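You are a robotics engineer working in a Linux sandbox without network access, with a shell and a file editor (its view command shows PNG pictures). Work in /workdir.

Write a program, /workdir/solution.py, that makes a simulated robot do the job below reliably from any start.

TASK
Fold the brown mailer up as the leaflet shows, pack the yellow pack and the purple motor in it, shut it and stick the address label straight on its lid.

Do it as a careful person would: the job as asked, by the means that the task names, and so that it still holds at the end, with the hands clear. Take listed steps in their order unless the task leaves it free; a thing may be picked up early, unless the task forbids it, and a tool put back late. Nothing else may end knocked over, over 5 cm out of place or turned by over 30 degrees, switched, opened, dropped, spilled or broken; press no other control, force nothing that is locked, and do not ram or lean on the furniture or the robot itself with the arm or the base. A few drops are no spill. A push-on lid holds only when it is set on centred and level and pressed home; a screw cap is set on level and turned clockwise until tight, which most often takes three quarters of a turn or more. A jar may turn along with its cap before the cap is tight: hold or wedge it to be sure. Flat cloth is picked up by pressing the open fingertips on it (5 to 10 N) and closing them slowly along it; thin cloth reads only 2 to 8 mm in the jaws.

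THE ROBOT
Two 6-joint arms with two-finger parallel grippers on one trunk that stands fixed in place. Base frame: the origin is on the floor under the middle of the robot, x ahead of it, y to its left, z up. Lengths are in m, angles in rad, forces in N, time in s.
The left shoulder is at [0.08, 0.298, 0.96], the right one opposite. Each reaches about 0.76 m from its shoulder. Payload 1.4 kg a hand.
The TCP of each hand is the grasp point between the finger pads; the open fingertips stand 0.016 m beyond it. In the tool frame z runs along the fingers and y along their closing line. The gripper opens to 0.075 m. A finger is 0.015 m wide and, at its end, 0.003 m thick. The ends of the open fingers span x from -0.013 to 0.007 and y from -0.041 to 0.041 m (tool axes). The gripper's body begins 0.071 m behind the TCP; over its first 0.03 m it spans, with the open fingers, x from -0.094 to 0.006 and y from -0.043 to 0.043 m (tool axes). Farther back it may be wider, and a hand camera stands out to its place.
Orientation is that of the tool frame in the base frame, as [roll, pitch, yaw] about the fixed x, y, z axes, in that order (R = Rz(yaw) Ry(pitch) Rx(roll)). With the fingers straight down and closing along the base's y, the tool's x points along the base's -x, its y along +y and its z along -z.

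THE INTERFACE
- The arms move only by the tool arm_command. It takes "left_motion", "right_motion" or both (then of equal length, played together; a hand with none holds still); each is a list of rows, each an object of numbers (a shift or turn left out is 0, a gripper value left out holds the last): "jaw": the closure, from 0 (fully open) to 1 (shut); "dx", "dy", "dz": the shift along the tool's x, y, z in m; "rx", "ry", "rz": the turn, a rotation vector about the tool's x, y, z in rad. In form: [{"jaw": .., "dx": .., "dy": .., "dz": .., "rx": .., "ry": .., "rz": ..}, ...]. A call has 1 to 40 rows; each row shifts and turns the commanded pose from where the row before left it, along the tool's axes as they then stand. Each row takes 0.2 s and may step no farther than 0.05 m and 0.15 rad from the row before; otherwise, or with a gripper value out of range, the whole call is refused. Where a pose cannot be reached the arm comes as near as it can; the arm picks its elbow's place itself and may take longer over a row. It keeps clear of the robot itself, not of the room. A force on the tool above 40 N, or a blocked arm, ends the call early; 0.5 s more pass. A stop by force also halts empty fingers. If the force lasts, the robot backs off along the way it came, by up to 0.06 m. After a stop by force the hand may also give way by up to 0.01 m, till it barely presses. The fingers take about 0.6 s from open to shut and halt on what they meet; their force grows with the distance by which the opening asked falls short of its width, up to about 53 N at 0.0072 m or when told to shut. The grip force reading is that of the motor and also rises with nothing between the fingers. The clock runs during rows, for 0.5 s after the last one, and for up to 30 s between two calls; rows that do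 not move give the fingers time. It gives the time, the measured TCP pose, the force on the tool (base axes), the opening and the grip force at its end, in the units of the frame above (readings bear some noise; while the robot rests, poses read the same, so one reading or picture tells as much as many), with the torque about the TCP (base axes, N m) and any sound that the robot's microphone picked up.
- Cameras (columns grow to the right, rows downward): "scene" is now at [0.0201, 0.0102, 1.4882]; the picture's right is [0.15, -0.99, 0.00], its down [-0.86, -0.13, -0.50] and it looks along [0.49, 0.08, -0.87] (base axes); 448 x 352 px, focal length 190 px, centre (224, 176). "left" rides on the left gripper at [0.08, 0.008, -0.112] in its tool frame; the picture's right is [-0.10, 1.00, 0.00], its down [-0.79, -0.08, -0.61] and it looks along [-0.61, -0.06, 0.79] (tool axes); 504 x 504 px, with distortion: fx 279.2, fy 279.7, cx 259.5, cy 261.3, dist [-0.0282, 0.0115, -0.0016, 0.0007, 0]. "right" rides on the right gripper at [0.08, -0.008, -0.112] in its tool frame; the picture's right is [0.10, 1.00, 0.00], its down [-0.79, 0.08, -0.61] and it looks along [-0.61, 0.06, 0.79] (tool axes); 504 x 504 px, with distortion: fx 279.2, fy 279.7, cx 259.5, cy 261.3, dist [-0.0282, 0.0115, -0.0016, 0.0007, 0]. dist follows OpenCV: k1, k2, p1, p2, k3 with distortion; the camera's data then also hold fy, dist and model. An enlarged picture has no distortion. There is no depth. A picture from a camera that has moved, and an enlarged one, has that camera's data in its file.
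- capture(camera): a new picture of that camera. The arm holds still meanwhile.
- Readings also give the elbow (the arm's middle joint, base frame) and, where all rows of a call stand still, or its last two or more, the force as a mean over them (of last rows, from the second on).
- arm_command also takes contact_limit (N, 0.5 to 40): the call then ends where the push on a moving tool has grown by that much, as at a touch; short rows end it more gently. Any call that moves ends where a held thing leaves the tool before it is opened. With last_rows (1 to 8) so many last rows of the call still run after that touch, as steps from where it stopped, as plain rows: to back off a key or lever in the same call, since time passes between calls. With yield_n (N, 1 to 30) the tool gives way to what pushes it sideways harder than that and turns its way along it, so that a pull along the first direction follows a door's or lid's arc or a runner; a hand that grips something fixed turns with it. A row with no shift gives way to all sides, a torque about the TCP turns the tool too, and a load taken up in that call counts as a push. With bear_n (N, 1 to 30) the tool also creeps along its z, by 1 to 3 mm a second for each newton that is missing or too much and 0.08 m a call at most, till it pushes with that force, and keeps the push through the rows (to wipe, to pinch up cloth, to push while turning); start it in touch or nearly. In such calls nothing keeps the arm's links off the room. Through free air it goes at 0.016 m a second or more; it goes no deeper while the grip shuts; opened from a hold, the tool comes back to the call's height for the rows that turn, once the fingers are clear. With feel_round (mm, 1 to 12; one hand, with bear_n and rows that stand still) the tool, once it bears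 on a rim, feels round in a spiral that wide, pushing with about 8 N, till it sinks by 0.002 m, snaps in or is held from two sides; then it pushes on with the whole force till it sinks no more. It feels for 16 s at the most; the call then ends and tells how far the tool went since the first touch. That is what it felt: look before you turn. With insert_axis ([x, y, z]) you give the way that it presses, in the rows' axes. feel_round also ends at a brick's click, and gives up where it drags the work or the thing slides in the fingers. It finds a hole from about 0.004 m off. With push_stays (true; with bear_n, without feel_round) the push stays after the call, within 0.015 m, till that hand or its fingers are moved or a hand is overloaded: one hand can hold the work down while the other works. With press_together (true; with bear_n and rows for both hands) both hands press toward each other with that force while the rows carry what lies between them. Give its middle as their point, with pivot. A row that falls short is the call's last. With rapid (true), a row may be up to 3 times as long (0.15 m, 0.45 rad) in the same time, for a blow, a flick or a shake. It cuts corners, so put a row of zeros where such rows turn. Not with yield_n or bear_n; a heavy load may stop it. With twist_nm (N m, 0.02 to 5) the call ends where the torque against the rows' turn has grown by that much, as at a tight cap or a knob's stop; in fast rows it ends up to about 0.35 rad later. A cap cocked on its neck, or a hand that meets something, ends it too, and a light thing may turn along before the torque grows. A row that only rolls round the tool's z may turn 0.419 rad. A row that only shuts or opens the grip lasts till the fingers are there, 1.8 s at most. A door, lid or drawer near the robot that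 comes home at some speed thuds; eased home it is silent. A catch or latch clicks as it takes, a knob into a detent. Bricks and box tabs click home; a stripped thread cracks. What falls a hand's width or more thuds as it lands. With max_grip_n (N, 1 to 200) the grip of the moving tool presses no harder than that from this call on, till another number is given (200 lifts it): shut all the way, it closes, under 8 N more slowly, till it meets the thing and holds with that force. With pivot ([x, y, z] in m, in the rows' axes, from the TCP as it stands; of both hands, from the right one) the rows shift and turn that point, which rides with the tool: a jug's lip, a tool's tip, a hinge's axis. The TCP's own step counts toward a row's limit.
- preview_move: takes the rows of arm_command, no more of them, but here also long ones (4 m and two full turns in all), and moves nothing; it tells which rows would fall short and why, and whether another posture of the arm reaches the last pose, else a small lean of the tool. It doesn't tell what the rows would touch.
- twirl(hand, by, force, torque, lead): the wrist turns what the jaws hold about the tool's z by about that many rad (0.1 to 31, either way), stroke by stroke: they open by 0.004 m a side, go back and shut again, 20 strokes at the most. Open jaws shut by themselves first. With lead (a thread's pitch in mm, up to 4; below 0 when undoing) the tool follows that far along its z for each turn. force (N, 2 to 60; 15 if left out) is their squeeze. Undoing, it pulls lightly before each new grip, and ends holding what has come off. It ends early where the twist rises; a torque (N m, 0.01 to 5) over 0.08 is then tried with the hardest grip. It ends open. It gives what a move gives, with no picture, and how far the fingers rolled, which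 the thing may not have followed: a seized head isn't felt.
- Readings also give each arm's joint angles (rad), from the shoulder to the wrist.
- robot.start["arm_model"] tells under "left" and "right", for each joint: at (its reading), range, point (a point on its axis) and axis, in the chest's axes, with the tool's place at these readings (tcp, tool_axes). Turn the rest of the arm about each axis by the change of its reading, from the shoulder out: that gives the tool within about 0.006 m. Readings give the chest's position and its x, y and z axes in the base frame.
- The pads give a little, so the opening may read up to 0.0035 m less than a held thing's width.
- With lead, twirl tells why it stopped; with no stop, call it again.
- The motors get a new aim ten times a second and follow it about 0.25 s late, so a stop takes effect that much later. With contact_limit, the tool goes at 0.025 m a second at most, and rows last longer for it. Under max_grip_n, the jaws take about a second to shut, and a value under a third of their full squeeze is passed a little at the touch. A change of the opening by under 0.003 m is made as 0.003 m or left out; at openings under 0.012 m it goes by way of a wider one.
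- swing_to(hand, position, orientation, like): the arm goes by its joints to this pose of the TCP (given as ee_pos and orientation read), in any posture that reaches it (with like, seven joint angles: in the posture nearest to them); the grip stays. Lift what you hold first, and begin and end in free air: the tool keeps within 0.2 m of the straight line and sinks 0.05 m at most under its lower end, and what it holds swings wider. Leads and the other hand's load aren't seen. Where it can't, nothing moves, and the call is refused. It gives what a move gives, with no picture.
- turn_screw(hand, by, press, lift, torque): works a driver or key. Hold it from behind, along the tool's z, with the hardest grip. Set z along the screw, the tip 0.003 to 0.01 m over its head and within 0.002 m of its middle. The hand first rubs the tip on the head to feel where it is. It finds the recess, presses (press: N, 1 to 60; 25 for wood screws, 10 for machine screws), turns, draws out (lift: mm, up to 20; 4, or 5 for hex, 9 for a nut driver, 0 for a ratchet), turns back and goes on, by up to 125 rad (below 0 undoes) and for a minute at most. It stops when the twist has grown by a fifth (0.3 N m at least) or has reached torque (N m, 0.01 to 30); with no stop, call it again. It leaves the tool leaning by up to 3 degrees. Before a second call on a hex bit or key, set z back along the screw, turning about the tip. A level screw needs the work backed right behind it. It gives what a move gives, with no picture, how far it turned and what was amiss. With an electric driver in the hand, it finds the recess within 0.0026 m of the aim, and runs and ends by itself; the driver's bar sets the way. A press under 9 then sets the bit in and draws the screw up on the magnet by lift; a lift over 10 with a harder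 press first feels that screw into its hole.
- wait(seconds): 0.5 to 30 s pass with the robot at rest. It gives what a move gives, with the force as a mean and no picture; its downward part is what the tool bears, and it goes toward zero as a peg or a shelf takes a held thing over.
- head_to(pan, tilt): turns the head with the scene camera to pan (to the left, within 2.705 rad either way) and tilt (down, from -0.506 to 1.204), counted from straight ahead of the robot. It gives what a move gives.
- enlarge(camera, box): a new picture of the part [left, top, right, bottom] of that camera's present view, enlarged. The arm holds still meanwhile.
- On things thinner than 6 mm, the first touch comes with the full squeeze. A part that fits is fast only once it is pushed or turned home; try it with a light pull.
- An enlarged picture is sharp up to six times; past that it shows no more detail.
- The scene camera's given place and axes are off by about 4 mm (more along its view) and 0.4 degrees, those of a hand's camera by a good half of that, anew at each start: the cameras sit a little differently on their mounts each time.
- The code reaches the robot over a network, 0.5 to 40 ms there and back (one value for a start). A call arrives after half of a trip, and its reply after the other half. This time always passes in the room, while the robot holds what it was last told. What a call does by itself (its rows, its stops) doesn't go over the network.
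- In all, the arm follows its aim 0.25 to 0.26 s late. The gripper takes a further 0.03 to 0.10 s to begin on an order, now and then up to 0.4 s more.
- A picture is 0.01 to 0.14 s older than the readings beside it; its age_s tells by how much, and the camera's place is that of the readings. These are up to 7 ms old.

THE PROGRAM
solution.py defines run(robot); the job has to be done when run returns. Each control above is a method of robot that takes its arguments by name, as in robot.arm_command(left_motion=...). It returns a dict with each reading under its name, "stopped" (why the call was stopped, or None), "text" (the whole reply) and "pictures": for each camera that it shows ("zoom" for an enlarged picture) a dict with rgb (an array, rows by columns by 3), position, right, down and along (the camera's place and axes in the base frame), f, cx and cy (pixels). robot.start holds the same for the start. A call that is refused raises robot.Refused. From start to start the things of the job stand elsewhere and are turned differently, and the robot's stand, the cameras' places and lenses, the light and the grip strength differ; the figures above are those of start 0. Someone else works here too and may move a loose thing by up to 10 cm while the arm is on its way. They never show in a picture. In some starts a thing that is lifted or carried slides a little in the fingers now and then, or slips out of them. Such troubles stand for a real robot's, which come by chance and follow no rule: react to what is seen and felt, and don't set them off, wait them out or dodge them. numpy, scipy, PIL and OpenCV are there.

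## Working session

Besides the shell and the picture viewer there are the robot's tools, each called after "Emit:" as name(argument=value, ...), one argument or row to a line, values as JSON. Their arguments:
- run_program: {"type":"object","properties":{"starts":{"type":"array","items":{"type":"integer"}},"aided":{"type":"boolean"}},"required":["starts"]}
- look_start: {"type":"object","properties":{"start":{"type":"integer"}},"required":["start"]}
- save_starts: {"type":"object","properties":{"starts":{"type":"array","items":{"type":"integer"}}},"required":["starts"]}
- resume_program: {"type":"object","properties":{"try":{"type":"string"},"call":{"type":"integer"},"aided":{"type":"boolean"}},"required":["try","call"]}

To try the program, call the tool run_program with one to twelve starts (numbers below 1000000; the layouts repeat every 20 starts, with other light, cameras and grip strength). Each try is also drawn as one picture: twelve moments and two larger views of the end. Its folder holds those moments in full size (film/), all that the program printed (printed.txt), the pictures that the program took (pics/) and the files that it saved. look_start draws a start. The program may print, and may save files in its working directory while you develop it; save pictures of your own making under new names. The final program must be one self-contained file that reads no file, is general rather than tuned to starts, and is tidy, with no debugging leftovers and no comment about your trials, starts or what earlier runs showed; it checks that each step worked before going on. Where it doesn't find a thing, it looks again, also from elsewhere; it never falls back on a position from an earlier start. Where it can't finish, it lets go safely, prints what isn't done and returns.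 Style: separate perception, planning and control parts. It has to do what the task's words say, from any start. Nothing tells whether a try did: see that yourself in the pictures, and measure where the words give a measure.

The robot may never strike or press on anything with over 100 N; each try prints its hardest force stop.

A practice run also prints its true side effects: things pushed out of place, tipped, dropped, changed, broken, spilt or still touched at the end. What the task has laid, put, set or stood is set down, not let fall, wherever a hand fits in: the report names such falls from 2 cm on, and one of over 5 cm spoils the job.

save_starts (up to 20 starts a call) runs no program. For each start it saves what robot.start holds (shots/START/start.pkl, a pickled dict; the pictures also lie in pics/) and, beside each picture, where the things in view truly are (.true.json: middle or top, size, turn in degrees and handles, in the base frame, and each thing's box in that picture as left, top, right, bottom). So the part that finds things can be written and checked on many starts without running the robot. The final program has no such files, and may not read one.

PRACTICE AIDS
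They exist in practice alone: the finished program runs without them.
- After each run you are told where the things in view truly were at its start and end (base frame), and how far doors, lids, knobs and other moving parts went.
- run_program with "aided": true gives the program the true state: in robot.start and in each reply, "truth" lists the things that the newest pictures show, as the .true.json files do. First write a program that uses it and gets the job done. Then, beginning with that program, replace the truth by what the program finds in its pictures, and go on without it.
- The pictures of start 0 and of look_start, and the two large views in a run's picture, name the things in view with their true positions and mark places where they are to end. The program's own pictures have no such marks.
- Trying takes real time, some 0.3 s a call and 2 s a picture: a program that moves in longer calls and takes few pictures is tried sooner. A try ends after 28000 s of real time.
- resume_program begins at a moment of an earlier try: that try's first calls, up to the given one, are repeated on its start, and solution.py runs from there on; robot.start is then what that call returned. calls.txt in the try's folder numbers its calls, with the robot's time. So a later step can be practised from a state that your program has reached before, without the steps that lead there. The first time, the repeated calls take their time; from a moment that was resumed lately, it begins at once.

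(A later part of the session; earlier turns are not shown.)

```bash
cd /workdir && sed -n 1,340p src/i_steps.py
```

```text
# ======================================================================================
# The job, step by step
# ======================================================================================
class Steps:
    def plan(self, what, script_of, ranges_of, dislike=None, hands=HANDS, movable=True):
        """The script for a piece of work, with the working hand and the values that leave the most room.

        Where it is much easier with the mailer elsewhere, the mailer is taken there instead."""
        def best(elsewhere):
            plans = [Plan(self.arms, self.scene, script_of, hand, ranges_of(hand), dislike, self.attempt,
                          self.hints.get((what, hand, self.attempt)), elsewhere) for hand in hands]
            self.hints.update({(what, plan.hand, self.attempt): plan.values for plan in plans})
            return self.chosen(what, min(plans, key=lambda plan: plan.cost), elsewhere)

        here = best(False)
        if movable and here.room < 0.008 + 0.004 * self.attempt and self.relocations[what, self.attempt] < 1 + 2 * (here.room < 0):
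            there = best(True)
            if there.cost < 0.7 * here.cost and there.room > -0.002:
                self.relocations[what, self.attempt] += 1
                self.carry(there.move)
                raise Postponed
        if here.room < -0.002:
            raise NoRoom("no room to " + what)
        return script_of(here.hand, **here.values)

    def perform(self, script):
        self.script = script
        self.hands.travel(script.stages[0].ways, self.scene)
        self.check_unmoved()
        legs = []
        stages = [stage for stage in script.stages[1:] if stage.step]
        for stage in stages:
            if stage.free:
                self.hands.travel({hand: w for hand, w in stage.ways.items() if w is not self.hands.way[hand]}, stage.scene, stage.load)
                continue
            legs.append((stage.ways, stage.step))
            if stage.pause is not None or stage.settle or stage is stages[-1]:
                self.hands.follow(legs, **({"max_grip_n": stage.grip} if stage.grip else {}))
                legs, self.scene = [], stage.scene
                if stage.settle:
                    self.hands.settle(script.hand)
                if stage.pause:
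                    self.hands.wait(stage.pause)
                self.note(stage)
                if stage.check:
                    stage.check()

    def home_bearing(self, hand):
        """The direction from the mailer to an arm's foot, in the mailer's frame."""
        u, v, _ = apply(inv(self.scene.box), self.arms[hand].base)
        return np.degrees(np.arctan2(v, u))

    def stance(self, hand, prefix="", tilt=(0, 48)):
        """Ranges of heading, tilt and roll that suit an arm."""
        home = self.home_bearing(hand)
        return {prefix + "heading": (home + 50, home + 310), prefix + "tilt": tilt, prefix + "roll": (home - 125, home + 125)}

    def pin(self, hand, tilt=(-35, 48)):
        """Ranges of heading and tilt for the hand that holds the card down while this one works."""
        home = self.home_bearing(other_than(hand))
        return {"hold_heading": (home + 55, home + 305), "hold_tilt": tilt}

    def caught(self, hand, direction):
        """A check that a finger has not run on in the direction in which it pushes."""
        def check():
            if self.hands.miss(hand) @ direction > 0.014:
                raise Trouble("the edge slipped off the finger")
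        return check

    def arrived(self, hand, within, otherwise):
        def check():
            if np.linalg.norm(self.hands.miss(hand)) > within:
                raise Trouble(otherwise)
        return check

    def gripped(self, hand, what):
        def check():
            if self.hands.opening(hand) < 0.0012:
                raise Trouble(f"the jaws missed the {what}")
        return check

    # ---- front and back wall ---------------------------------------------------------
    def raise_front(self, scooped=36, top=82):
        """Pins the back wall, scoops the front edge up and takes it in the jaws; then bends the back crease and the
        front one far enough for a finger to get under the walls."""
        scene = self.scene.laid_flat()
        box, forward, start = scene.box, scene.box[:3, 1], max(scene.angles["back"], 0)
        tipped = lambda angle, **angles: scene.but(box @ turn_about(BACK_CREASE, -X * rad(angle)), back=angle, **angles)
        low, rest = 10, 38

        def script_of(hand, scoop_u, scoop_flip, u, flip, slant, skew, hold_u, hold_v, hold_heading, hold_tilt):
            def scoop(angle, load=1.0):
                return scooping(box, BACK_CREASE + vec(scoop_u, 0, 0), -Y, 0.168, angle, aim(90, 6, 90 + 90 * np.sign(scoop_flip)),
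                                0.024, load * 5.5, load * min(angle / 8, 1.4))

            def bending(tip, angle, force=(0, 0, 0)):
                then = tipped(tip, front=angle)
                return pinching(then.panel("front"), place, 90 + skew, flip).pushing(then.box[:3, :3] @ force), None, then

            place = vec(u, -0.094, 0)
            grip = pinching(tipped(low).box @ turn_about(place, vec(-rad(slant), 0, 0)), place, 90 + skew, flip, 0.05)
            hold = straddling(box, hold_u, hold_v + 0.032 * abs(cos(hold_heading)), hold_heading, hold_tilt)
            before = scoop(0, 0).moved(-0.009 * forward)
            s = Script(hand, tipped(start), ["front", "front_earL", "front_earR"])
            s.via(before.moved(0.025 * Z), hold.moved(0.025 * Z))
            s.via(before.moved(0.002 * Z), hold.moved(0.003 * Z), step=0.012)
            s.via(before.pushing(-3 * Z), hold.pushing(-16 * Z), pause=0)
            s.via(scoop(0, 0).pushing(forward - 5 * Z), step=0.004)
            s.via(scoop(0).pushing(5.5 * forward - 6 * Z), hold.pushing(-16 * Z - 2 * forward), pause=0)
            s.add(scoop(0))
            for angle in (1, 4, 10, 20):
                s.via(scoop(angle), step=0.009)
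            s.add(scoop(scooped), None, tipped(scooped), step=0.009, pause=0, check=self.caught(hand, forward))
            s.via(scoop(22, 0.5), hold.pushing(-16 * Z), step=0.03)
            s.via(scoop(low, 0.1), None, tipped(low), step=0.03)
            s.via(scoop(low, 0).moved(-0.008 * forward))
            s.add(grip.backed(0.03), step=0.03)
            s.add(grip, pause=0)
            s.via(bending(14, 42)[0].opened(0.018), step=0.01)
            s.add(*bending(14, 42), pause=0.5)
            s.via(*bending(35, 28, 2.4 * Z), step=0.03)
            s.via(*bending(55, 20, 2.4 * Z), step=0.03)
            s.add(*bending(top, 16, 2.4 * Z), step=0.03, pause=6)
            s.via(*bending(55, 22), step=0.03)
            s.via(None, hold)
            s.via(None, hold.backed(0.04), step=0.03)
            s.add(None, hold.moved(0.1 * Z + 0.12 * self.arms[other_than(hand)].side * Y), step=0.035, pause=0)
            s.via(*bending(40, 35), step=0.03)
            s.via(*bending(20, 50), step=0.03)
            for angle in (70, 92):
                then = scene.but(back=rest, front=angle)
                s.add(pinching(then.panel("front"), place, 90 + skew, flip).pushing(-3 * Z), None, then, step=0.03)
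            s.stages[-1].pause = 2
            done = pinching(scene.but(front=70).panel("front"), place, 90 + skew, flip)
            s.via(done)
            s.via(done.opened(0.05))
            s.via(done.opened(0.05).backed(0.05), None, scene.but(back=rest, front=48), step=0.03)
            return s

        self.perform(self.plan("raise the front wall", script_of, lambda hand: dict(
            scoop_u=(-0.07, 0.07), scoop_flip=(-1, 1), u=(-0.062, 0.062), flip=(-1, 1), slant=(25, 48), skew=(-45, 45),
            hold_u=(-0.06, 0.06), hold_v=(0.078, 0.108), **self.pin(hand)),
            lambda scoop_u, u, hold_u, skew, **_: 0.05 * abs(scoop_u - hold_u) + 0.01 * (abs(u) < 0.028)
            + 0.01 * (abs(scoop_u) < 0.022) + 3e-5 * abs(skew), movable=False))

    def press_flat(self, script, work, hold, force):
        """Stages that set the holding fingers on the card, which may stand tipped, and press it down."""
        ends = apply(hold.T, [(0, y * hold.opening / 2, TIP[2]) for y in (-1, 1)])
        rise = apply(self.scene.box @ inv(script.scene.box), ends) - ends
        rise = np.where(rise[..., 0, 2:] > rise[..., 1, 2:], rise[..., 0, :], rise[..., 1, :])
        script.add(work, hold.moved(rise + 0.03 * Z), self.scene)
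        script.via(None, hold.moved(rise + 0.004 * Z), step=0.015)
        script.via(None, hold.moved(0.002 * Z), step=0.012)
        script.via(None, hold.pushing(-force * Z), self.scene.laid_flat(), pause=0)

    def sweep(self, script, name, at, angles, away, dwell, or_else=lambda angle: ()):
        """Stages in which shut fingers bend a crease through these angles, hold it there and let it spring back."""
        scene, start, top = script.scene, angles[0], angles[-1]
        end = SET_SHARE * top
        script.add(at(start))
        for k, angle in enumerate(angles[1:], 1):
            script.add(at(angle, np.clip((angle - start) / 30, 0, 1)), None, scene.but(**{name: angle}),
                       pause=dwell if angle == top else None)
            for angles_then in or_else(angle):
                script.or_else(**angles_then)
        for angle in np.linspace(top, end - 8, 5)[1:]:
            script.via(at(angle), step=0.03)
        script.add(at(end - 8).backed(away), None, scene.but(**{name: end}), step=0.03)

    def crease_front(self, top=144):
        """Bends the front wall right over, so that it springs back to upright."""
        scene = self.scene.laid_flat()
        angles = np.linspace(scene.angles["front"] - 4, top, 7)

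        def script_of(hand, u, heading, tilt, roll, follow, hold_u, hold_v, hold_heading, hold_tilt):
            def at(angle, load=0.0):
                R = scene.box[:3, :3] @ rot(-X * rad(follow * (angle - top))[..., None]) @ aim(heading, tilt, roll)
                return sweeping(scene.but(front=angle).panel("front"), FRONT_AND_EARS, -side * u, -0.103, R,
                                load * np.interp(angle, [125, top], [3.8, 11]))
            side, s = self.arms[hand].side, Script(hand, scene, ["front"])
            hold = straddling(scene.box, side * hold_u, hold_v - 0.022 * abs(cos(hold_heading)), hold_heading, hold_tilt, 0.04)
            self.press_flat(s, at(angles[0]).backed(0.04), hold, 20)
            self.sweep(s, "front", at, angles, 0.04, 12)
            s.via(None, hold)
            s.via(None, hold.moved(0.05 * Z))
            return s

        self.perform(self.plan("fold the front wall", script_of, lambda hand: dict(
            u=(0.022, 0.065), follow=(0, 0.4), hold_u=(-0.02, 0.07), hold_v=(0.03, 0.043), **self.stance(hand, tilt=(10, 55)),
            **self.pin(hand)),
            lambda u, hold_u, heading, tilt, **_: 0.15 * (u + hold_u) + 3e-4 * np.maximum(30 - tilt * sin(heading), 0)))

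    def crease_back(self, top=147):
        """Bends the back wall right over, by the lid and at last by its own rim, so that it springs back to upright."""
        scene = self.scene.laid_flat()
        angles = np.r_[np.linspace(scene.angles["back"] - 4, 95, 4), 110, 122, 133]

        def script_of(hand, first_u, last_u, first_v, last_v, follow, heading, tilt, roll, hold_u, hold_heading, hold_tilt, **last):
            def at(angle, load=0.0, slid=0.0):
                stance = between((heading, tilt, roll), last.values(), slid)
                R = scene.box[:3, :3] @ rot(X * rad((1 - slid) * follow * (angle - top))[..., None]) @ aim(*stance)
                u, v = between((first_u, first_v), (last_u, last_v), np.interp(angle, [angles[0], 100], [0, 1]))
                v = v + slid * (0.106 - v)
                return sweeping(scene.but(back=angle).panel("lid"), LID_AND_WINGS, -side * u, v, R, load * 0.24 / (v - 0.0515))
            side, s = self.arms[hand].side, Script(hand, scene, ["lid", "back", "wingL", "wingR"])
            hold = straddling(scene.box, side * hold_u, 0, hold_heading, hold_tilt, 0.072)
            self.press_flat(s, at(angles[0]).backed(0.07), hold, 22)
            s.add(at(angles[0]))
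            for angle in angles[1:]:
                s.add(at(angle, np.clip((angle - angles[0]) / 30, 0, 1)), None, scene.but(back=angle))
            for slid in (0.5, 1):
                w = at(131, 0.9, slid)
                s.add(w.pushing(w.force - 0.45 * np.linalg.norm(w.force, axis=-1)[..., None] * s.scene.panel("back")[:3, 1]))
            s.add(at(top, 0, 1).pushing(scene.box[:3, :3] @ [0, -4.5, -13.5]), None, scene.but(back=top), pause=14)
            s.via(at(133, 1, 1), step=0.03)
            s.via(at(133, 1, 0.5), step=0.03)
            for angle in np.linspace(133, 72, 5):
                s.via(at(angle, 0.5 * (angle > 100)), step=0.03)
            s.add(at(72).backed(0.07), None, scene.but(back=80), step=0.03)
            s.via(None, hold)
            s.via(None, hold.moved(0.05 * Z))
            return s

        self.perform(self.plan("fold the back wall", script_of, lambda hand: dict(
            first_u=(0.05, 0.095), last_u=(0, 0.062), first_v=(0.165, 0.19), last_v=(0.16, 0.2), follow=(0, 0.5), hold_u=(0.14, 0.195),
            **self.stance(hand, tilt=(30, 70)), **self.pin(hand, (-48, 48)), **self.stance(hand, "last_", (0, 50))),
            lambda first_u, last_u, last_v, hold_u, heading, roll, last_heading, last_roll, **_:
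            0.15 * first_u + 0.02 * (last_u + hold_u) / (last_v - 0.05) + 2e-5 * (abs(heading - last_heading) + abs(roll - last_roll))))

    # ---- ears and side walls ---------------------------------------------------------
    def hold_front(self, script, work, hold_u, hold_skew, hold_flip, upright=88):
        """Stages that take the front wall in the jaws, set it upright and press it on the board; gives the last ones."""
        scene = script.scene
        place = vec(self.arms[script.hand].side * hold_u, -0.094, 0)
        grip, hold = (pinching(scene.but(front=angle).panel("front"), place, 90 + hold_skew, hold_flip)
                      for angle in (scene.angles["front"], upright))
        script.touched = {**script.touched, other_than(script.hand): ["front"]}
        script.add(work, grip.opened(0.03).backed(0.045))
        script.add(None, grip.opened(0.03), pause=0)
        script.via(None, grip, pause=0.5, check=self.gripped(other_than(script.hand), "front wall"))
        script.via(None, hold.pushing(-12 * Z), scene.but(front=upright), pause=0)
        return hold, grip, grip.opened(0.03), grip.opened(0.03).backed(0.05)

    HOLD_FRONT = dict(hold_u=(0.028, 0.055), hold_skew=(-50, 50), hold_flip=(-1, 1))

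    def fold_ear(self, wall, tag, top=156):
        """Pushes an ear in until it nearly lies on its wall, so that it springs back to square."""
        scene, name = self.scene.laid_flat(), wall + "_ear" + tag
        side, end = 1 if tag == "R" else -1, 1 if wall == "back" else -1
        angles = np.linspace(scene.angles[name] - 10, top, 8)
        leant = scene.angles["back"]
        parts = [part * (side, end) for part in (rectangle(0.105, 0.127, 0.0545, 0.08 if wall == "back" else 0.099),
                                                 rectangle(0.06, 0.095, 0.0515, 0.1165), rectangle(0.08, 0.127, 0.092, 0.105))]

        def script_of(hand, v, heading, tilt, roll, last_heading, last_tilt, last_roll, turn_at, **hold):
            def at(angle, load=0.0):
                stance = between((heading, tilt, roll), (last_heading, last_tilt, last_roll), np.clip(0.5 + (angle - turn_at) / 130, 0, 1))
                then = scene.but(front=88, back=np.interp(angle, [80, 130], [leant + 6, 66]), **{name: angle})
                return sweeping(then.panel(name), OUTLINES[name], side * 0.115, end * v, scene.box[:3, :3] @ aim(*stance), load * 2.3,
                                parts[:2 + (wall == "back")])
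            s = Script(hand, scene, [name])
            release = self.hold_front(s, at(angles[0]).backed(0.06), **hold)
            self.sweep(s, name, at, angles, 0.07, 2, lambda angle: [{"back": leant + 12 if angle < 110 else 60}][:wall == "back"])
            for w in release:
                s.via(None, w)
            return s

        self.perform(self.plan("fold the " + name, script_of, lambda hand: dict(
            **self.HOLD_FRONT, **self.stance(hand, tilt=(0, 58)), **self.stance(hand, "last_"), turn_at=(50, 100), v=(0.064, 0.074)),
            lambda v, heading, roll, last_heading, last_roll, tilt, last_tilt, **_:
            0.05 * v + 1e-5 * (abs(heading - last_heading) + abs(roll - last_roll) + tilt + last_tilt), [HANDS[side > 0]]))

    def set_back_wall(self, goal):
        """The back crease has some friction: a push on a wing, from behind or from the front, sets the wall's lean."""
        scene = self.scene.laid_flat()
        face = np.sign(goal - scene.angles["back"])
        start = scene.angles["back"] - 9 * face

        def script_of(hand, u, heading, tilt, roll, **hold):
            def at(angle, push=0.0):
                frame = scene.but(back=angle).panel(wing) @ np.diag([face, 1, face, 1])
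                return sweeping(frame, OUTLINES[wing] * (face, 1), face * side * u, 0.172, scene.box[:3, :3] @ aim(heading, tilt, roll), push)
            side = -self.arms[hand].side
            wing = "wing" + "LR"[int(side > 0)]
            s = Script(hand, scene, [wing])
            release = self.hold_front(s, at(start).backed(0.05), **hold)
            s.add(at(start))
            s.add(at(goal, 0.5), None, s.scene.but(back=goal), step=0.008, pause=1)
            s.add(at(goal - 13 * face), step=0.006)
            s.add(at(goal - 13 * face).backed(0.05))
            for w in release:
                s.via(None, w)
            return s

        self.perform(self.plan("set the back wall's lean", script_of, lambda hand: dict(
            **self.HOLD_FRONT, u=(0.1, 0.115), **self.stance(hand, tilt=(20, 70))), lambda u, **_: 0.1 * u))

    def roll_side(self, tag):
        """Tips the mailer to get a finger under a side flap, stands the flap against the ears and rolls it over them:
        one finger bends the inner wall down while the other backs the outer wall, until the tab clicks home."""
        scene, side = self.scene.laid_flat(), 1 if tag == "R" else -1
        box, inward = scene.box, -side * scene.box[:3, 0]
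        names = [part + tag for part in ("outer", "top", "inner")]
        rest, kink = scene.angles[names[0]], scene.angles[names[1]] + scene.angles[names[2]]
        first = max(rest, 24)
        flat = rest + kink / 2 < first
        tipping = box @ pose(0.016 * Z) @ turn_about(-side * 0.083 * X, -side * Y * rad(8)) @ inv(box)

        def script_of(hand, v, lean, first_lean, first_across, across, **hold):
            def bent(outer, over):
                return s.scene.but(box, **dict(zip(names, (outer, min(0.7 * over, 90), max(0.3 * over, over - 90)))))

            def pushed(outer, over, load=1.0):
                tilt, leant = between((first_across, first_lean), (across, lean), np.interp(outer + over - kink, [62, 102], [0, 1]))
                shut = sweeping(bent(outer, over).panel(names[2]), OUTLINES[names[2]], side * 0.199, v,
                                box[:3, :3] @ leaning(-side * tilt, leant), load * np.interp(over, [kink, kink + 50], [1.2, 2.8]))
                return with_one_finger(shut, np.interp(outer + over - kink, [36, 67], [0.012, 0.07]), inward)

            def straddled(over, gap, tilt, lever):
                tip = apply(panel_pose(names[2], bent(90, over).angles), vec(side * (0.155 + lever), 0, -CARD / 2))
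                opening = (0.0845 + gap - side * tip[0]) / cos(tilt)
                R = leaning(-side * tilt, lean)
                return way(box, vec(tip[0], v, tip[2]), R, opening, pad(R, opening, side * X), -(2 + sin(over)) * Z)

            s = Script(hand, scene, names + ["front_ear" + tag, "back_ear" + tag])
            under = pushed(first - 0.1 * kink, kink - 5 - 0.1 * kink, 0)
            outside = under.moved(-0.04 * inward)
            release = self.hold_front(s, outside.moved(0.02 * Z), **hold)
            held = release[0]
            if flat:
                s.via(None, held)
                s.add(outside, Way(tipping @ held.T), s.scene.but(tipping @ box))
                s.add(under)
                s.add(pushed(first, kink + 10), held.pushing(-2 * Z), bent(first, kink + 10), step=0.008, pause=0)
            else:
                s.add(under)
            s.via(None, held.pushing(-12 * Z), pause=0)
            for outer in np.linspace(first, 91, 5)[1:]:
```

```bash
cd /workdir && sed -n 341,680p src/i_steps.py
```

```text
                s.add(pushed(outer, kink + 12), None, bent(outer, kink + 12))
            for over in (45, 70, 88):
                if over > kink + 12:
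                    s.add(pushed(90, over), None, bent(90, over), step=0.012)
            for over, gap, tilt, lever in ((112, 0.004, 18, 0.036), (130, 0.004, 10, 0.041), (150, 0.003, 3, 0.046)):
                s.add(straddled(over, gap, tilt, lever), None, bent(90, over), step=0.008)
            s.stages[-1].pause, s.stages[-1].check = 0, self.arrived(hand, 0.02, "the fingers did not get round the side wall")
            s.via(straddled(160, 0.002, 0, 0.049), pause=0)
            s.via(straddled(168, 0.001, -2, 0.052), pause=0)
            home = straddled(180, 0.001, -3, 0.05)
            s.via(home.opened(0.014), pause=0)
            s.add(home.opened(0.009), None, bent(90, 180), step=0.004, pause=0, check=lambda: self.stroke_home(hand, tag, home, inward))
            clear = home.opened(0.03).moved(0.01 * inward)
            s.via(clear, pause=0)
            s.add(clear.backed(0.095), pause=0)
            for w in release:
                s.via(None, w)
            return s

        self.perform(self.plan("roll the side wall", script_of, lambda hand: dict(
            v=(-0.025, 0.005), lean=(0, 45), first_lean=(0, 35), first_across=(45, 58), across=(25, 40), **self.HOLD_FRONT),
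            lambda v, lean, **_: 0.1 * abs(v) + 1e-4 * lean, [HANDS[side > 0]]))

    def stroke_home(self, hand, tag, home, inward):
        """The inner finger pushes the inner wall out over its slot and strokes it down, until the tab clicks."""
        self.hands.sounds.clear()
        top, low = home.opened(0.018), home.opened(0.018).moved(-0.006 * Z)
        for push in (6, 8, 10):
            self.hands.go(hand, top, top.pushing(-push * inward), low.pushing(-push * (inward + 0.6 * Z)), step=0.003)
            self.note("stroke")
            self.hands.go(hand, low.pushing(-4 * (inward + Z)))
            self.note("eased")
            if "click" in self.hands.sounds:
                self.done.add(tag)
                return
            self.hands.go(hand, low.moved(0.002 * inward), top.moved(0.002 * inward))

    def seat_side(self, tag):
        """Presses on the top of a rolled side wall, which sends its tab right home."""
        scene, side = self.scene.laid_flat(), 1 if tag == "R" else -1

        def script_of(hand, v, tilt, flip):
            R = aim(90, tilt, 90 + 90 * np.sign(flip))
            on = way(scene.box, vec(side * 0.079, v, 0.068), R)
            s = Script(hand, scene, [part + tag for part in ("outer", "top", "inner", "front_ear", "back_ear")])
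            s.add(on.moved(0.03 * Z))
            s.add(on.moved(0.003 * Z), step=0.012, pause=0)
            s.via(on.pushing(-15 * Z), pause=0.5, check=lambda: self.done.add("seated" + tag))
            s.via(on)
            s.via(on.moved(0.04 * Z))
            return s

        self.perform(self.plan("seat the side wall", script_of, lambda hand: dict(v=(-0.02, 0.0), tilt=(0, 25), flip=(-1, 1)),
                               lambda v, tilt, **_: 0.1 * abs(v) + 1e-4 * tilt, [HANDS[side > 0]]))

    # ---- moving the mailer -----------------------------------------------------------
    def turn_blank(self):
        """Pins the flat blank at one point and pushes it round that point by an edge, toward a handier pose."""
        scene = self.scene

        def turning(pivot_u, pivot_v, swing, **_):
            return turn_about(apply(scene.box, vec(pivot_u, pivot_v, 0)), vec(0, 0, rad(swing)))

        def script_of(hand, edge, pivot_u, pivot_v, swing, heading, tilt, roll, follow, hold_heading, hold_tilt):
            def at(share, away=0.0):
                R = aim(heading - share * follow * swing, tilt, roll - share * follow * swing)
                place = point + out * (tip_reach(R, out) + away)[..., None] + vec(0, 0, tip_reach(R, Z) - CARD / 2)
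                return way(turning(pivot_u, pivot_v, share * swing) @ scene.box, place, R, force=-3 * Z)
            point, out = np.moveaxis(PUSHED_EDGES[np.int32(edge)], -2, 0)
            pivot, hold = vec(pivot_u, pivot_v, 0), straddling(scene.box, pivot_u, pivot_v, hold_heading, hold_tilt, 0)
            before, *after = (scene.room_to_move(turning(pivot_u, pivot_v, share * swing).reshape(-1, 4, 4)) for share in np.linspace(0, 1, 12))
            hold.room = np.min([-np.min([beyond(part, pivot) for part in BLANK_BARS], 0), 0.25 * np.sign(swing) * np.cross(out, point - pivot)[..., 2] - 0.018,
                                np.squeeze(np.min(after, 0) + 0.008 - np.minimum(before, 0.004))], 0)
            s = Script(hand, scene)
            s.via(at(0, 0.008).moved(0.03 * Z), hold.moved(0.03 * Z))
            s.add(at(0, 0.008).moved(0.002 * Z), hold, step=0.012, pause=0)
            s.via(at(0, 0.008), hold.pushing(-8 * Z), pause=0)
            for share in np.linspace(0, 1, 7):
                s.add(at(share), step=0.012)
            s.via(at(1, 0.008).moved(0.002 * Z), hold, pause=0)
            s.via(at(1, 0.008).moved(0.04 * Z), hold.moved(0.04 * Z), scene.but(turning(pivot_u, pivot_v, swing) @ scene.box))
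            return s

        self.perform(self.plan("turn the blank", script_of, lambda hand: dict(
            edge=(0, len(PUSHED_EDGES) - 0.01), pivot_u=(-0.2, 0.2), pivot_v=(-0.1, 0.26), swing=(-80, 80), follow=(0, 1),
            **self.stance(hand, tilt=(0, 35)), **self.pin(hand)), lambda **values: 8 * awkwardness(turning(**values) @ scene.box), movable=False))

    def carry(self, move):
        """Slides the mailer by its front wall as far along a displacement as one grip allows."""
        scene, goal = self.scene, move @ self.scene.box

        def script_of(hand, u, skew, flip):
            def holding(share, lift=0.0):
                then = scene.with_mailer_moved(shifted(blend(scene.box, goal, part * share), lift * Z) @ inv(scene.box))
                return pinching(then.panel("front"), vec(u, -0.094, 0), 90 + skew, flip), None, then
            grip, end = holding(0)[0], holding(1)[0]
            s = Script(hand, scene, ["front"])
            s.add(grip.opened(0.026).backed(0.045))
            s.add(grip.opened(0.026), pause=0)
            s.via(grip, pause=0.5, check=self.gripped(hand, "front wall"))
            for share in np.linspace(0, 1, 4):
                s.add(*holding(share, 0.006))
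            s.via(*holding(1), pause=0)
            s.add(end.opened(0.026))
            s.add(end.opened(0.026).backed(0.05))
            return s

        for part in (1, 0.6, 0.3):
            with suppress(NoRoom):
                return self.perform(self.plan("move the mailer", script_of, lambda hand: dict(u=(-0.06, 0.06), skew=(-50, 50), flip=(-1, 1)),
                                              lambda u, skew, **_: 0.01 * (abs(u) < 0.028) + 0.02 * abs(u) + 2e-5 * abs(skew), movable=False))
        raise NoRoom("no room to move the mailer")

    # ---- the goods -------------------------------------------------------------------
    def move_item(self, name, goal, turns, inside):
        """Takes the pack or the motor and sets it down at a pose, turned by an angle out of a range."""
        scene, item = self.scene, ITEMS[name]
        start, rest = scene.blocks[name][0], scene.placed(name, None)

        def script_of(hand, quarter, tilt, lean, turn, about):
            every = 2 if inside else item["every"]
            quarter = np.floor(quarter / every) * every
            width = np.max(item["widths"][np.int32(quarter) % 2])

            def holding(frame, lean, spare):
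                R = rot(vec(0, 0, quarter * np.pi / 2)) @ rot(vec(0, rad(tilt), 0)) @ rot(vec(rad(lean), 0, 0)) @ aim(0, 0, 0)
                w = way(frame, item["grip"], R, min(width + spare, FULL_OPENING), TIP - 0.005 * Z)
                spared = np.vstack([block_points(*block, 0.008) for block in rest.blocks.values()])
                w.room = np.minimum(0.012 + hand_room(w.T, apply(frame, item["spared"]), width, False).min(-1),
                                    0.004 + hand_room(w.T, spared, w.opening, False).min(-1))
                return w

            end = goal @ pose(R=rot(vec(0, 0, rad(turn + item["alike"] * (about > 0)))))
            grip, held, put = holding(start, lean, 0.028), holding(start, 0 * lean, 0), holding(end, 0 * lean, 0.006)
            s = Script(hand, rest, anchored=True)
            s.add(grip.backed(0.06))
            s.via(grip.backed(0.05), pause=0, check=lambda: self.confirm(hand, name))
            s.add(grip, step=0.012, settle=True)
            s.via(grip.opened(0), pause=0.5, grip=item["squeeze"], check=self.gripped(hand, name))
            s.add(held.opened(0).moved(0.02 * Z), step=0.008, pause=0)
            s.anchored = not inside
            s.via(put.opened(0).moved((0.085 if inside else 0.02) * Z), free=True, load=(inv(held.T) @ start, SIZES[name]))
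            s.via(put.opened(0).moved(0.007 * Z), step=0.012, settle=True)
            s.via(put.opened(0).pushing(-1.5 * Z), step=0.004, pause=0)
            s.add(put, pause=0)
            if inside and name == "pack":
                tips, u, v = apply(put.T, TIP), scene.box[:3, 0], scene.box[:3, 1]
                put = Way(turn_about(tips, -v * rad(15)) @ put.T, width + 0.01).moved(0.022 * u + 0.002 * Z)
                s.add(put, step=0.006)
            s.add(put.moved(0.08 * Z), step=0.015, pause=0, grip=200)
            s.via(scene=scene.placed(name, goal @ pose(0.018 * (inside and name == "pack") * -Y)))
            return s

        self.perform(self.plan("move the " + name, script_of, lambda hand: dict(
            quarter=(0, 3.99), tilt=(-58, 58), lean=(-22, 22), turn=turns, about=(-1, 1)),
            lambda lean, tilt, turn, **_: 5e-4 * abs(lean) + 3e-5 * abs(tilt) + 3e-5 * abs(turn), ["left"], False))

    def park(self, name):
        """Sets an item down where the left hand reaches it well and it is in the way of nothing."""
        self.find_closely(name)
        scene, (low, high) = self.scene, np.sort(self.scene.board, 0)[[0, -1]]
        P = np.stack(np.meshgrid(*np.linspace(low, high, 60).T[:2], scene.floor + (SIZES[name][2] - CARD) / 2), -1).reshape(-1, 3)
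        others = cdist(P, [T[:3, 3] for other, (T, _) in scene.blocks.items() if other != name]).min(1)
        reach = np.linalg.norm((P - self.arms["left"].base)[:, :2], axis=1)
        short = [(0.17 - scene.off_mailer(P)), 3 * (0.05 - scene.on_board(P)), 3 * (0.11 - others), 2 * (np.abs(reach - 0.35) - 0.08)]
        self.move_item(name, pose(P[np.argmin(np.maximum(short, 0).sum(0) - 0.02 * P[:, 1])], HANDY_PLACE[:3, :3]), (-70, 70), False)

    def pack(self, name):
        """Brings the mailer to where it can be filled, shut and labelled, and puts an item in."""
        goal = shifted(HANDY_PLACE, vec(0, max(self.scene.blocks["feeder"][0][1, 3] + 0.27, 0.02), self.scene.floor))
        if not self.attempt and np.abs(apply(goal, PANEL_CORNERS["base"]) - apply(self.scene.box, PANEL_CORNERS["base"])).max() > 0.025:
            self.carry(goal @ inv(self.scene.box))
            raise Postponed
        self.find_closely(name)
        u, v, yaw = ITEMS[name]["seat"]
        try:
            self.move_item(name, self.scene.box @ pose([u, v, (CARD + SIZES[name][2]) / 2], rot(Z * rad(yaw))), ITEMS[name]["turns"], True)
        except NoRoom:
            self.park(name)

    # ---- the lid ---------------------------------------------------------------------
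    def fold_tuck(self, top=92):
        """Takes the tuck flap in the jaws and turns it over about its crease, bearing down on the upright lid."""
        scene = self.scene
        start = scene.angles["tuck"]

        def script_of(hand, u, slant, flip, reach):
            def at(angle, load=0.0):
                then = scene.but(tuck=angle)
                w = pinching(then.panel("tuck"), vec(side * u, 0.216 + reach, 0), -90 - side * slant, flip)
                hinge = apply(inv(w.T) @ then.panel("tuck"), np.array([0, 0.21, 0]))
                return Way(w.T, 0, hinge, -load * then.panel("lid")[:3, 1]), None, then
            side, s = -self.arms[hand].side, Script(hand, scene, ["tuck"])
            grip = at(start)[0].opened(0.03)
            s.add(grip.backed(0.04))
            s.add(grip, pause=0)
            s.via(grip.opened(0), pause=0.5, check=self.gripped(hand, "tuck flap"))
            for angle in np.linspace(start, top, 6):
                s.add(*at(angle, 4))
            s.stages[-1].pause = 8
            s.via(*at(SET_SHARE * top, 1))
            done = at(SET_SHARE * top)[0].opened(0.03)
            s.via(done)
            s.add(done.backed(0.05))
            return s

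        self.perform(self.plan("fold the tuck flap", script_of, lambda hand: dict(
            u=(0, 0.04), slant=(0, 60), flip=(-1, 1), reach=(0.025, 0.038))))

    def fold_wing(self, tag, top=166):
        """Pushes a wing over until it lies on the lid, so that it springs back to a little past square."""
        scene, name, side = self.scene, "wing" + tag, 1 if tag == "R" else -1
        angles = np.linspace(scene.angles[name] - 10, top, 8)
        parts = [part * (side, 1) for part in (rectangle(0.102, 0.128, 0.145, 0.185), rectangle(0.05, 0.092, 0.1165, 0.216))]

        def script_of(hand, v, heading, tilt, roll, last_heading, last_tilt, last_roll, turn_at, **hold):
            def at(angle, load=0.0):
                stance = between((heading, tilt, roll), (last_heading, last_tilt, last_roll), np.clip(0.5 + (angle - turn_at) / 130, 0, 1))
                then = scene.but(lid=scene.angles["lid"] + 8 * load * cos(angle), **{name: angle})
                return sweeping(then.panel(name), OUTLINES[name], side * 0.112, v, scene.box[:3, :3] @ aim(*stance), load * 3, parts)
            s = Script(hand, scene, [name])
            release = self.hold_front(s, at(angles[0]).backed(0.06), **hold, upright=scene.angles["front"])
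            self.sweep(s, name, at, angles, 0.07, 8)
            for w in release:
                s.via(None, w)
            return s

        self.perform(self.plan("fold the " + name, script_of, lambda hand: dict(
            **self.HOLD_FRONT, **self.stance(hand, tilt=(0, 70)), **self.stance(hand, "last_", (0, 75)), turn_at=(50, 110), v=(0.162, 0.172)),
            lambda v, heading, roll, last_heading, last_roll, tilt, last_tilt, **_:
            0.1 * (v - 0.16) + 1e-5 * (abs(heading - last_heading) + abs(roll - last_roll) + tilt + last_tilt), [HANDS[side > 0]]))

    def shut_lid(self, bent=116):
        """Sets the open jaws astride the tuck's crease: one finger keeps the tuck bent while the other brings the lid
        down, until the tuck is inside the front wall."""
        scene = self.scene
        start, rest = scene.angles["lid"], scene.angles["tuck"]

        def script_of(hand, u, across, flip, first_lean):
            def tool(lean, opening, direction):
                R = rot(vec(rad(first_lean + lean), 0, 0)) @ aim(0, across, 90 + 90 * np.sign(flip))
                return R, opening, pad(R, opening, direction) + vec(TIP_HALF_WIDTH * np.clip(-7 * R[..., 2, 0], -1, 1), 0, 0)

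            def astride(lid, tuck, load=1.0, lever=0.038):
                turn, then = 0.8 * np.clip(lid - 22, 0, 35), scene.but(lid=lid, tuck=tuck)
                under, tip = panel_pose("lid", then.angles), apply(panel_pose("tuck", then.angles), vec(0, 0.216 + lever, -CARD / 2))
                reach = (apply(inv(under), tip)[2] + CARD / 2) / cos(lid - np.mean(first_lean) - turn)
                force = load * vec(0, min(4.2 * sin(lid), 2.2), -max(4.2 * cos(lid), 3.2))
                return way(scene.box, tip + vec(u, 0, 0), *tool(turn, reach if tuck > 95 else 0.055, Y), force), None, then

            def pressing(lid, turn, opening, force):
                then = scene.but(lid=lid, tuck=100)
                under = panel_pose("lid", then.angles)
                return way(scene.box, apply(under, vec(u, 0.18, -CARD / 2)), *tool(turn, opening, -Y), -force * Z), None, then

            s = Script(hand, scene, ["tuck", "lid", "wingL", "wingR", "front"])
            s.add(astride(start, rest - 10, 0, 0.043)[0].moved(0.03 * Z))
            s.add(*astride(start, rest, 0, 0.043), step=0.01)
            s.add(*astride(start + 6, 92, 0.8, 0.04), step=0.01)
            for lid in (22, 34, 45, 56, 66):
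                s.add(*astride(lid, bent), step=0.008)
            s.add(*pressing(74, 20, 0.044, 5), step=0.004)
            s.add(*pressing(82, 14, 0.05, 5), step=0.004)
            s.add(*pressing(90, 8, 0.056, 6), step=0.004)
            s.add(*pressing(90, 8, 0.056, 12), pause=5)
            s.via(pressing(90, 8, 0.056, 0)[0], pause=0)
            s.via(pressing(90, 0, FULL_OPENING, 0)[0].moved(0.1 * Z), None, scene.but(lid=90, tuck=90))
            return s

        self.perform(self.plan("shut the lid", script_of, lambda hand: dict(
            u=(-0.025, 0.025), across=(-35, 35), flip=(-1, 1), first_lean=(-8, 5)),
            lambda u, across, first_lean, **_: 0.1 * abs(u) + 2e-4 * abs(across) + 2e-4 * abs(first_lean + 4)))

    # ---- the label -------------------------------------------------------------------
    def stick_label(self):
        """Takes the label by the end that stands out of the feeder, peels it off and lays it on the lid, far end first."""
        self.find_closely("feeder")
        scene, label, hinge = self.scene, self.scene.blocks["feeder"][0] @ LABEL_ON_FEEDER, np.array([0, -0.012, 0])
        goal = scene.box @ LABEL_SEAT

        def script_of(hand, u, slant, skew, flip, last_slant, hold_heading, hold_tilt):
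            def holding(frame, slant, lift=0.0, ahead=0.0):
                frame = frame @ pose([0, ahead, lift]) @ turn_about(hinge, vec(-rad(slant), 0, 0))
                return pinching(frame, place, 90 + skew, flip)
            place = vec(u, -0.031, 0)
            grip = pinching(label @ turn_about(place, vec(-rad(slant), 0, 0)), place, 90 + skew, flip, 0.03)
            hold = straddling(goal @ pose(-CARD / 2 * Z), 0, 0.02, hold_heading, hold_tilt, 0.02)
            s = Script(hand, scene, ["feeder", "lid"], ["lid"])
            s.add(grip.backed(0.05))
            s.via(grip.backed(0.04), pause=0, check=lambda: self.confirm(hand, "feeder"))
            s.add(grip, step=0.01, settle=True)
            s.via(grip.opened(0.016))
            s.via(holding(label, slant), step=0.005, pause=0.5)
            s.add(holding(label, slant, 0.03, 0.004), step=0.005)
            s.add(holding(label, slant, 0.085, 0.02), step=0.008, pause=0, check=lambda: self.done.add("label"))
            s.add(holding(goal, last_slant, 0.08), step=0.02)
            s.via(holding(goal, last_slant, 0.055 * sin(np.mean(last_slant)) + 0.008, 0.006), step=0.01, settle=True)
            laid = holding(goal, last_slant)
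            s.add(laid, step=0.005, pause=0)
            s.add(None, hold.moved(0.04 * Z), free=True)
            s.add(None, hold.moved(0.002 * Z), step=0.01, pause=0)
            s.add(None, hold.pushing(-8 * Z), pause=0)
            below = Way(laid.T, 0.014, pad(laid.T[..., :3, :3], 0.014, Z))
            below = below.moved(apply(laid.T, TIP) - laid.T[..., :3, 3] - turned(laid.T[..., :3, :3], below.point))
            s.via(below, pause=0)
            s.add(below.moved(-0.03 * goal[:3, 1]), step=0.004, pause=0)
            s.add(below.moved(-0.03 * goal[:3, 1]).backed(0.03), hold)
            s.via(None, hold.moved(0.05 * Z))
            return s

        self.perform(self.plan("stick the label on", script_of, lambda hand: dict(
            u=(-0.015, 0.015), slant=(15, 55), skew=(-60, 60), flip=(-1, 1), last_slant=(20, 50), **self.pin(hand, (0, 48))),
            lambda u, slant, skew, last_slant, **_: 0.1 * abs(u) + 2e-4 * (slant + last_slant) + 1e-4 * abs(skew), ["right"], False))

    def smooth_label(self):
        """Presses the label on, row by row from its far end, and with it the lid home."""
        scene, label = self.scene, self.label

        def script_of(hand, tilt, flip):
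            s = Script(hand, scene, ["lid"])
            for v in np.linspace(0.03, -0.032, 5):
                R = aim(90, tilt, 90 * np.sign(flip))
                on = way(label, vec(0, v, tip_reach(R, Z)), R, 0.036)
                s.add(on.moved((0.025 if s.stages else 0.04) * Z))
                s.via(on.moved(0.002 * Z), step=0.01, pause=0)
                s.via(on.pushing(-12 * Z), pause=0.5)
                s.via(on)
                s.via(on.moved(0.025 * Z))
            return s

        self.perform(self.plan("press the label on", script_of, lambda hand: dict(tilt=(-10, 35), flip=(-1, 1)),
                               lambda tilt, **_: 1e-4 * abs(tilt), movable=False))
        self.done.add("smoothed")
```

```bash
cd /workdir && cat devjob.py
```

```text
import pickle,time,os,glob,json,sys,traceback
np.set_printoptions(precision=4,suppress=True,linewidth=200)
deg=np.degrees
def cached_arms(n):
    st=pickle.load(open(f'/workdir/shots/{n}/start.pkl','rb')); A={h:Arm(st,h) for h in HANDS}
    return st,A
def from_truth(truth,S=None):
    S=Scene(np.eye(4),{},{},0.7505) if S is None else S.but()
    for t in truth or []:
        nm=t['name']
        if nm=='brown mailer': S.box=pose([t['centre'][0],t['centre'][1],0.7505],rot(Z*rad(t['yaw']))); S.tilt=t['tilt']; S.z=t['centre'][2]; S.box=pose(t['centre'],S.box[:3,:3]@rot(-X*rad(t['tilt']))) if t['tilt']>1 else S.box
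        elif nm in('yellow pack','purple motor'): S.blocks[nm.split()[1]]=(pose(t['centre'],rot(Z*rad(t['yaw']))),np.array(t['size']))
        elif nm=='address label' and 'feeder' not in S.blocks: S.blocks['feeder']=(pose([t['centre'][0]+0.031,t['centre'][1],0.787],rot(-Z*np.pi/2)),SIZES['feeder'])
        elif 'now' in t and nm.startswith('brown mailer'):
            w=nm.split()[2:]; sd={'left':'L','right':'R'}.get(w[0],''); n=' '.join(w[1:] if sd else w)
            S.angles[{'front wall':'front','back wall':'back','tuck flap':'tuck','outer wall':'outer','wall top':'top','inner wall':'inner','lid wing':'wing'}.get(n,n).replace(' ','_')+sd]=t['now']
    T={t['name'][13:]:t for t in truth or [] if 'pivot' in t and t['name'].startswith('brown mailer')}; B=inv(S.box)
    def axis_angle(part):
        for sd,sg in (('left',1),('right',-1)):
            if sd+' '+part in T: a=sg*B[:3,:3]@T[sd+' '+part]['axis']; return a
    a=axis_angle('back ear')
    if 'back wall' not in T and a is not None: S.angles['back']=deg(np.arctan2(a[2],a[1]))
    a=axis_angle('front ear')
    if 'front wall' not in T and a is not None: S.angles['front']=deg(np.arctan2(-a[2],a[1]))
    a=axis_angle('lid wing')
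    if 'lid' not in T and a is not None: S.angles['lid']=(deg(np.arctan2(a[2],a[1]))-S.angles['back']+90)%360-90
    for sd,sg in (('left',-1),('right',1)):
        tag=sd[0].upper()
        if sd+' outer wall' not in T and sd+' wall top' in T: p=apply(B,T[sd+' wall top']['pivot']); S.angles['outer'+tag]=deg(np.arctan2(p[2],sg*p[0]-0.083))
    return S
def true_state(truth):
    """state vector with nan for what the truth leaves out"""
    S=from_truth(truth,Scene(np.eye(4)*np.nan,dict.fromkeys(HINGES,np.nan),{},0.7505))
    w=[t for t in truth if 'lid wing' in t['name']]
    if w and np.isnan(S.angles['back']):
        B=inv(S.box); a=B[:3,:3]@w[0]['axis']*(1 if 'left' in w[0]['name'] else -1); p=apply(B,w[0]['pivot'])-BACK_CREASE-0.0497*unit(a); tot=deg(np.arctan2(a[2],a[1]))%360
        b=deg(np.arctan2(p[2],p[1])); tot-=360*(tot>300)
        if abs(b-tot)<4: p=apply(B,w[0]['pivot'])-BACK_CREASE; b=tot=deg(np.arctan2(p[2],p[1]))
        S.angles.update(back=b,lid=tot-b)
    return state_of(S)
def start_scene(n):
    S=None
    for f in glob.glob(f'/workdir/shots/{n}/pics/*.true.json'):
        d=json.load(open(f)); S=from_truth(d if isinstance(d,list) else d.get('things',d),S)
    f=S.blocks['feeder'][0][:3,3]; S.board=np.array([f[0]-0.031+0.072,f[1]+0.315,.7505])+np.array([[-.21,-.43,0],[.21,-.43,0],[.21,.43,0],[-.21,.43,0]])
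    return S
def fmt(d): return ' '.join('%s=%.3g'%kv for kv in d.items())
def log(*a):
    if 'DRY' in os.environ: print(*a)
    else:
        with open('log.txt','a') as f: print(*a,file=f)
_Hands=Hands
class Hands(_Hands):
    n=0; truth=None
    def call(s,c,**a):
        r=_Hands.call(s,c,**a); s.n+=1; s.truth=r.get('truth',s.truth)
        odd=[l for l in r['text'].split('\n') if l and not l.startswith(('t:','left_','right_','chest','head','truth','left joints allow','right joints allow'))]
        if odd and c in('arm_command','wait'): log('   TEXT',s.n,c,str(odd)[:250])
        if c in('enlarge','capture') and 'DRY' not in os.environ:
            p=dict(next(iter(r['pictures'].values()))); p['rgb']=cv2.imencode('.png',p['rgb'])[1]
            pickle.dump((p,{k:v for k,v in s.reading.items() if k not in('pictures','truth')},s.truth,a),open('p_%03d.pkl'%s.n,'wb'))
        return r
    def __getstate__(s): return {**{k:v for k,v in vars(s).items() if k!='robot'},'reading':{k:v for k,v in s.reading.items() if k!='pictures'}}
def load_pic(f):
    p,reading,truth,a=pickle.load(open(f,'rb')); p['rgb']=cv2.imdecode(p['rgb'],1); return p,reading,truth,a
Eyes.__getstate__=lambda s:{**vars(s),'whole':slim(s.whole)}
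def slim(v):
    w=View.__new__(View); vars(w).update({k:x for k,x in vars(v).items() if np.size(x)<100}); return w
_route=route
def route(*a,**k):
    t=time.process_time(); r=_route(*a,**k)
    if time.process_time()-t>1 or r is None: log('   route',a[0].hand,r and len(r),'%.1fs'%(time.process_time()-t))
    return r
def short(n): return n.replace('front_ear','fe').replace('back_ear','be')
def brief(x,t=None):
    o=['%.0f %.0f %.1f'%(x[0]*1e3,x[1]*1e3,x[2])]
    for k in range(3,len(STATE)):
        bad=t is not None and abs(x[k]-t[k])>(2.5 if STATE[k] in('back','front','lid') else 6)
        if abs(x[k])>4 or bad: o.append('%s=%.0f'%(short(STATE[k]),x[k])+('(!%.0f)'%t[k] if bad else ''))
    return ' '.join(o)
class Stop(BaseException): pass
_Job=Job
class Job(_Job):
    stop=staticmethod(lambda j,key:False); film=(); W=np.eye(4); key=('',()); cpu=0
    def chosen(s,what,p,elsewhere):
        log('  plan',what,p.hand,fmt(p.values),'room %.0f cost %.0f'%(p.room*1e3,p.cost*1e3),'%.0fs'%(time.process_time()-s.cpu),'ELSEWHERE '+brief(state_of(s.scene.but(p.move@s.scene.box)))[:16] if elsewhere else ''); s.cpu=time.process_time(); return p
    def noticed(s,t): log('  TROUBLE',type(t).__name__,t)
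    def starting(s,key):
        s.key=key; s.cpu=time.process_time(); log('STEP',key[0],*key[1],'try',s.attempt,'call',s.hands.n,'t=%.0f'%s.hands.reading['t'])
        pickle.dump(s,open('mark_%03d_%.2f.pkl'%(s.hands.n,s.hands.reading['t']),'wb'))
        if Job.stop(s,key): raise Stop
    def truly(s):
        return true_state(s.hands.truth) if s.hands.truth else None
    def note(s,stage):
        h=s.hands; k=next((k for k,x in enumerate(s.script.stages) if x is stage),stage)
        if s.key[0] in Job.film: s.view_mailer()
        t=s.truly()
        log('    ',k,'c%d'%h.n,*['%s o%.0f e%s F%s'%(a[0],h.opening(a)*1e3,np.int32((h.miss(a)*1e3).round()).tolist(),np.int32(np.round(h.reading[a+'_wrist_force'])).tolist()) for a in s.script.ways],'|',brief(t) if t is not None else '')
    def things(s):
        S=from_truth(s.hands.truth); o=[]
        for n,(T,_) in s.scene.blocks.items():
            B=inv(s.scene.box) if s.scene.holds(n) else np.eye(4); o.append('%s%s %.0f %.0f %.0f'%(n,'IN'*int(s.scene.holds(n)),*(B@T)[:2,3]*1e3,deg(yaw_of(B@T))))
            if n in S.blocks: e=(s.W@T-S.blocks[n][0])[:2,3]*1e3; o.append('(%.0f %.0f %.0f)'%(*e,(deg(yaw_of(s.W@T@inv(S.blocks[n][0])))+90)%(180 if n=='pack' else 360)-90))
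        return ' '.join(o)
    def survey(s):
        _Job.survey(s)
        if s.hands.truth: s.W=from_truth(s.hands.truth).box@inv(s.scene.box)
    def calibrate(s,hand):
        ok=_Job.calibrate(s,hand); x=s.arms[hand].errors; log('cal',hand,ok,deg(x[:6]).round(1),(x[6:9]*1e3).round(),(x[12:15]*1e3).round()); return ok
    def view_mailer(s):
        v=_Job.view_mailer(s); s.seen=s.truly(); s.pic=s.hands.n; return v
    def look(s,worked=()):
        if 'DRY' not in os.environ: s.clear_view(); pickle.dump((s.scene,s.doubts(worked)),open('before_%03d.pkl'%(s.hands.n+1),'wb'))
        _Job.look(s,worked); t=s.seen; x=state_of(s.scene); e='' if t is None else (state_of(s.scene.but(s.W@s.scene.box))-t)[:3]*[1e3,1e3,1]
        log('  look p%d'%s.pic,brief(x,t),'ERR %s'%e.round() if len(e) and abs(e).max()>2.5 else '','|',s.things())
        if s.label is not None: L=inv(s.scene.box)@s.label; log('  label',(L[:3,3]*1e3).round(),'%.1f'%deg(yaw_of(L)))
    def find_closely(s,name): _Job.find_closely(s,name); log('  close p%d'%s.hands.n,s.things())
    def check_unmoved(s):
        try: _Job.check_unmoved(s)
        finally:
            if s.bare>.005: log('  bare %.3f p%d'%(s.bare,s.hands.n))
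    def confirm(s,hand,name):
        try: _Job.confirm(s,hand,name)
        finally: log('  confirm %.2f p%d'%(s.bare,s.hands.n))
    def __getstate__(s): return {**vars(s),'script':None}
Scene.__getstate__=lambda s:{k:v for k,v in vars(s).items() if k in('box','angles','blocks','floor','board')}
def dev_run(robot,first=None):
    j=None
    try:
        if robot.start['t']>0:
            js=[pickle.load(open(f,'rb')) for f in sorted(glob.glob('/workdir/runs/*/mark_*_%.2f.pkl'%robot.start['t']),reverse=True)]
            j=min(js,key=lambda j:round(sum(np.abs(np.array(j.hands.reading[h+'_ee_pos'])-robot.start[h+'_ee_pos']).sum() for h in HANDS),3)); j.hands.robot=robot
            if first: first(j)
        else: j=Job(robot); j.prepare()
        j.work(); end='DONE'
    except Stop: end='STOP'
    except Trouble as e: end='GAVE UP %s'%e
    except Exception: log(traceback.format_exc()); end='EXC'
    log(end,j.key,'t=%.0f cpu=%.0f'%(j.hands.reading['t'],time.process_time())); print(end,j.key)
```

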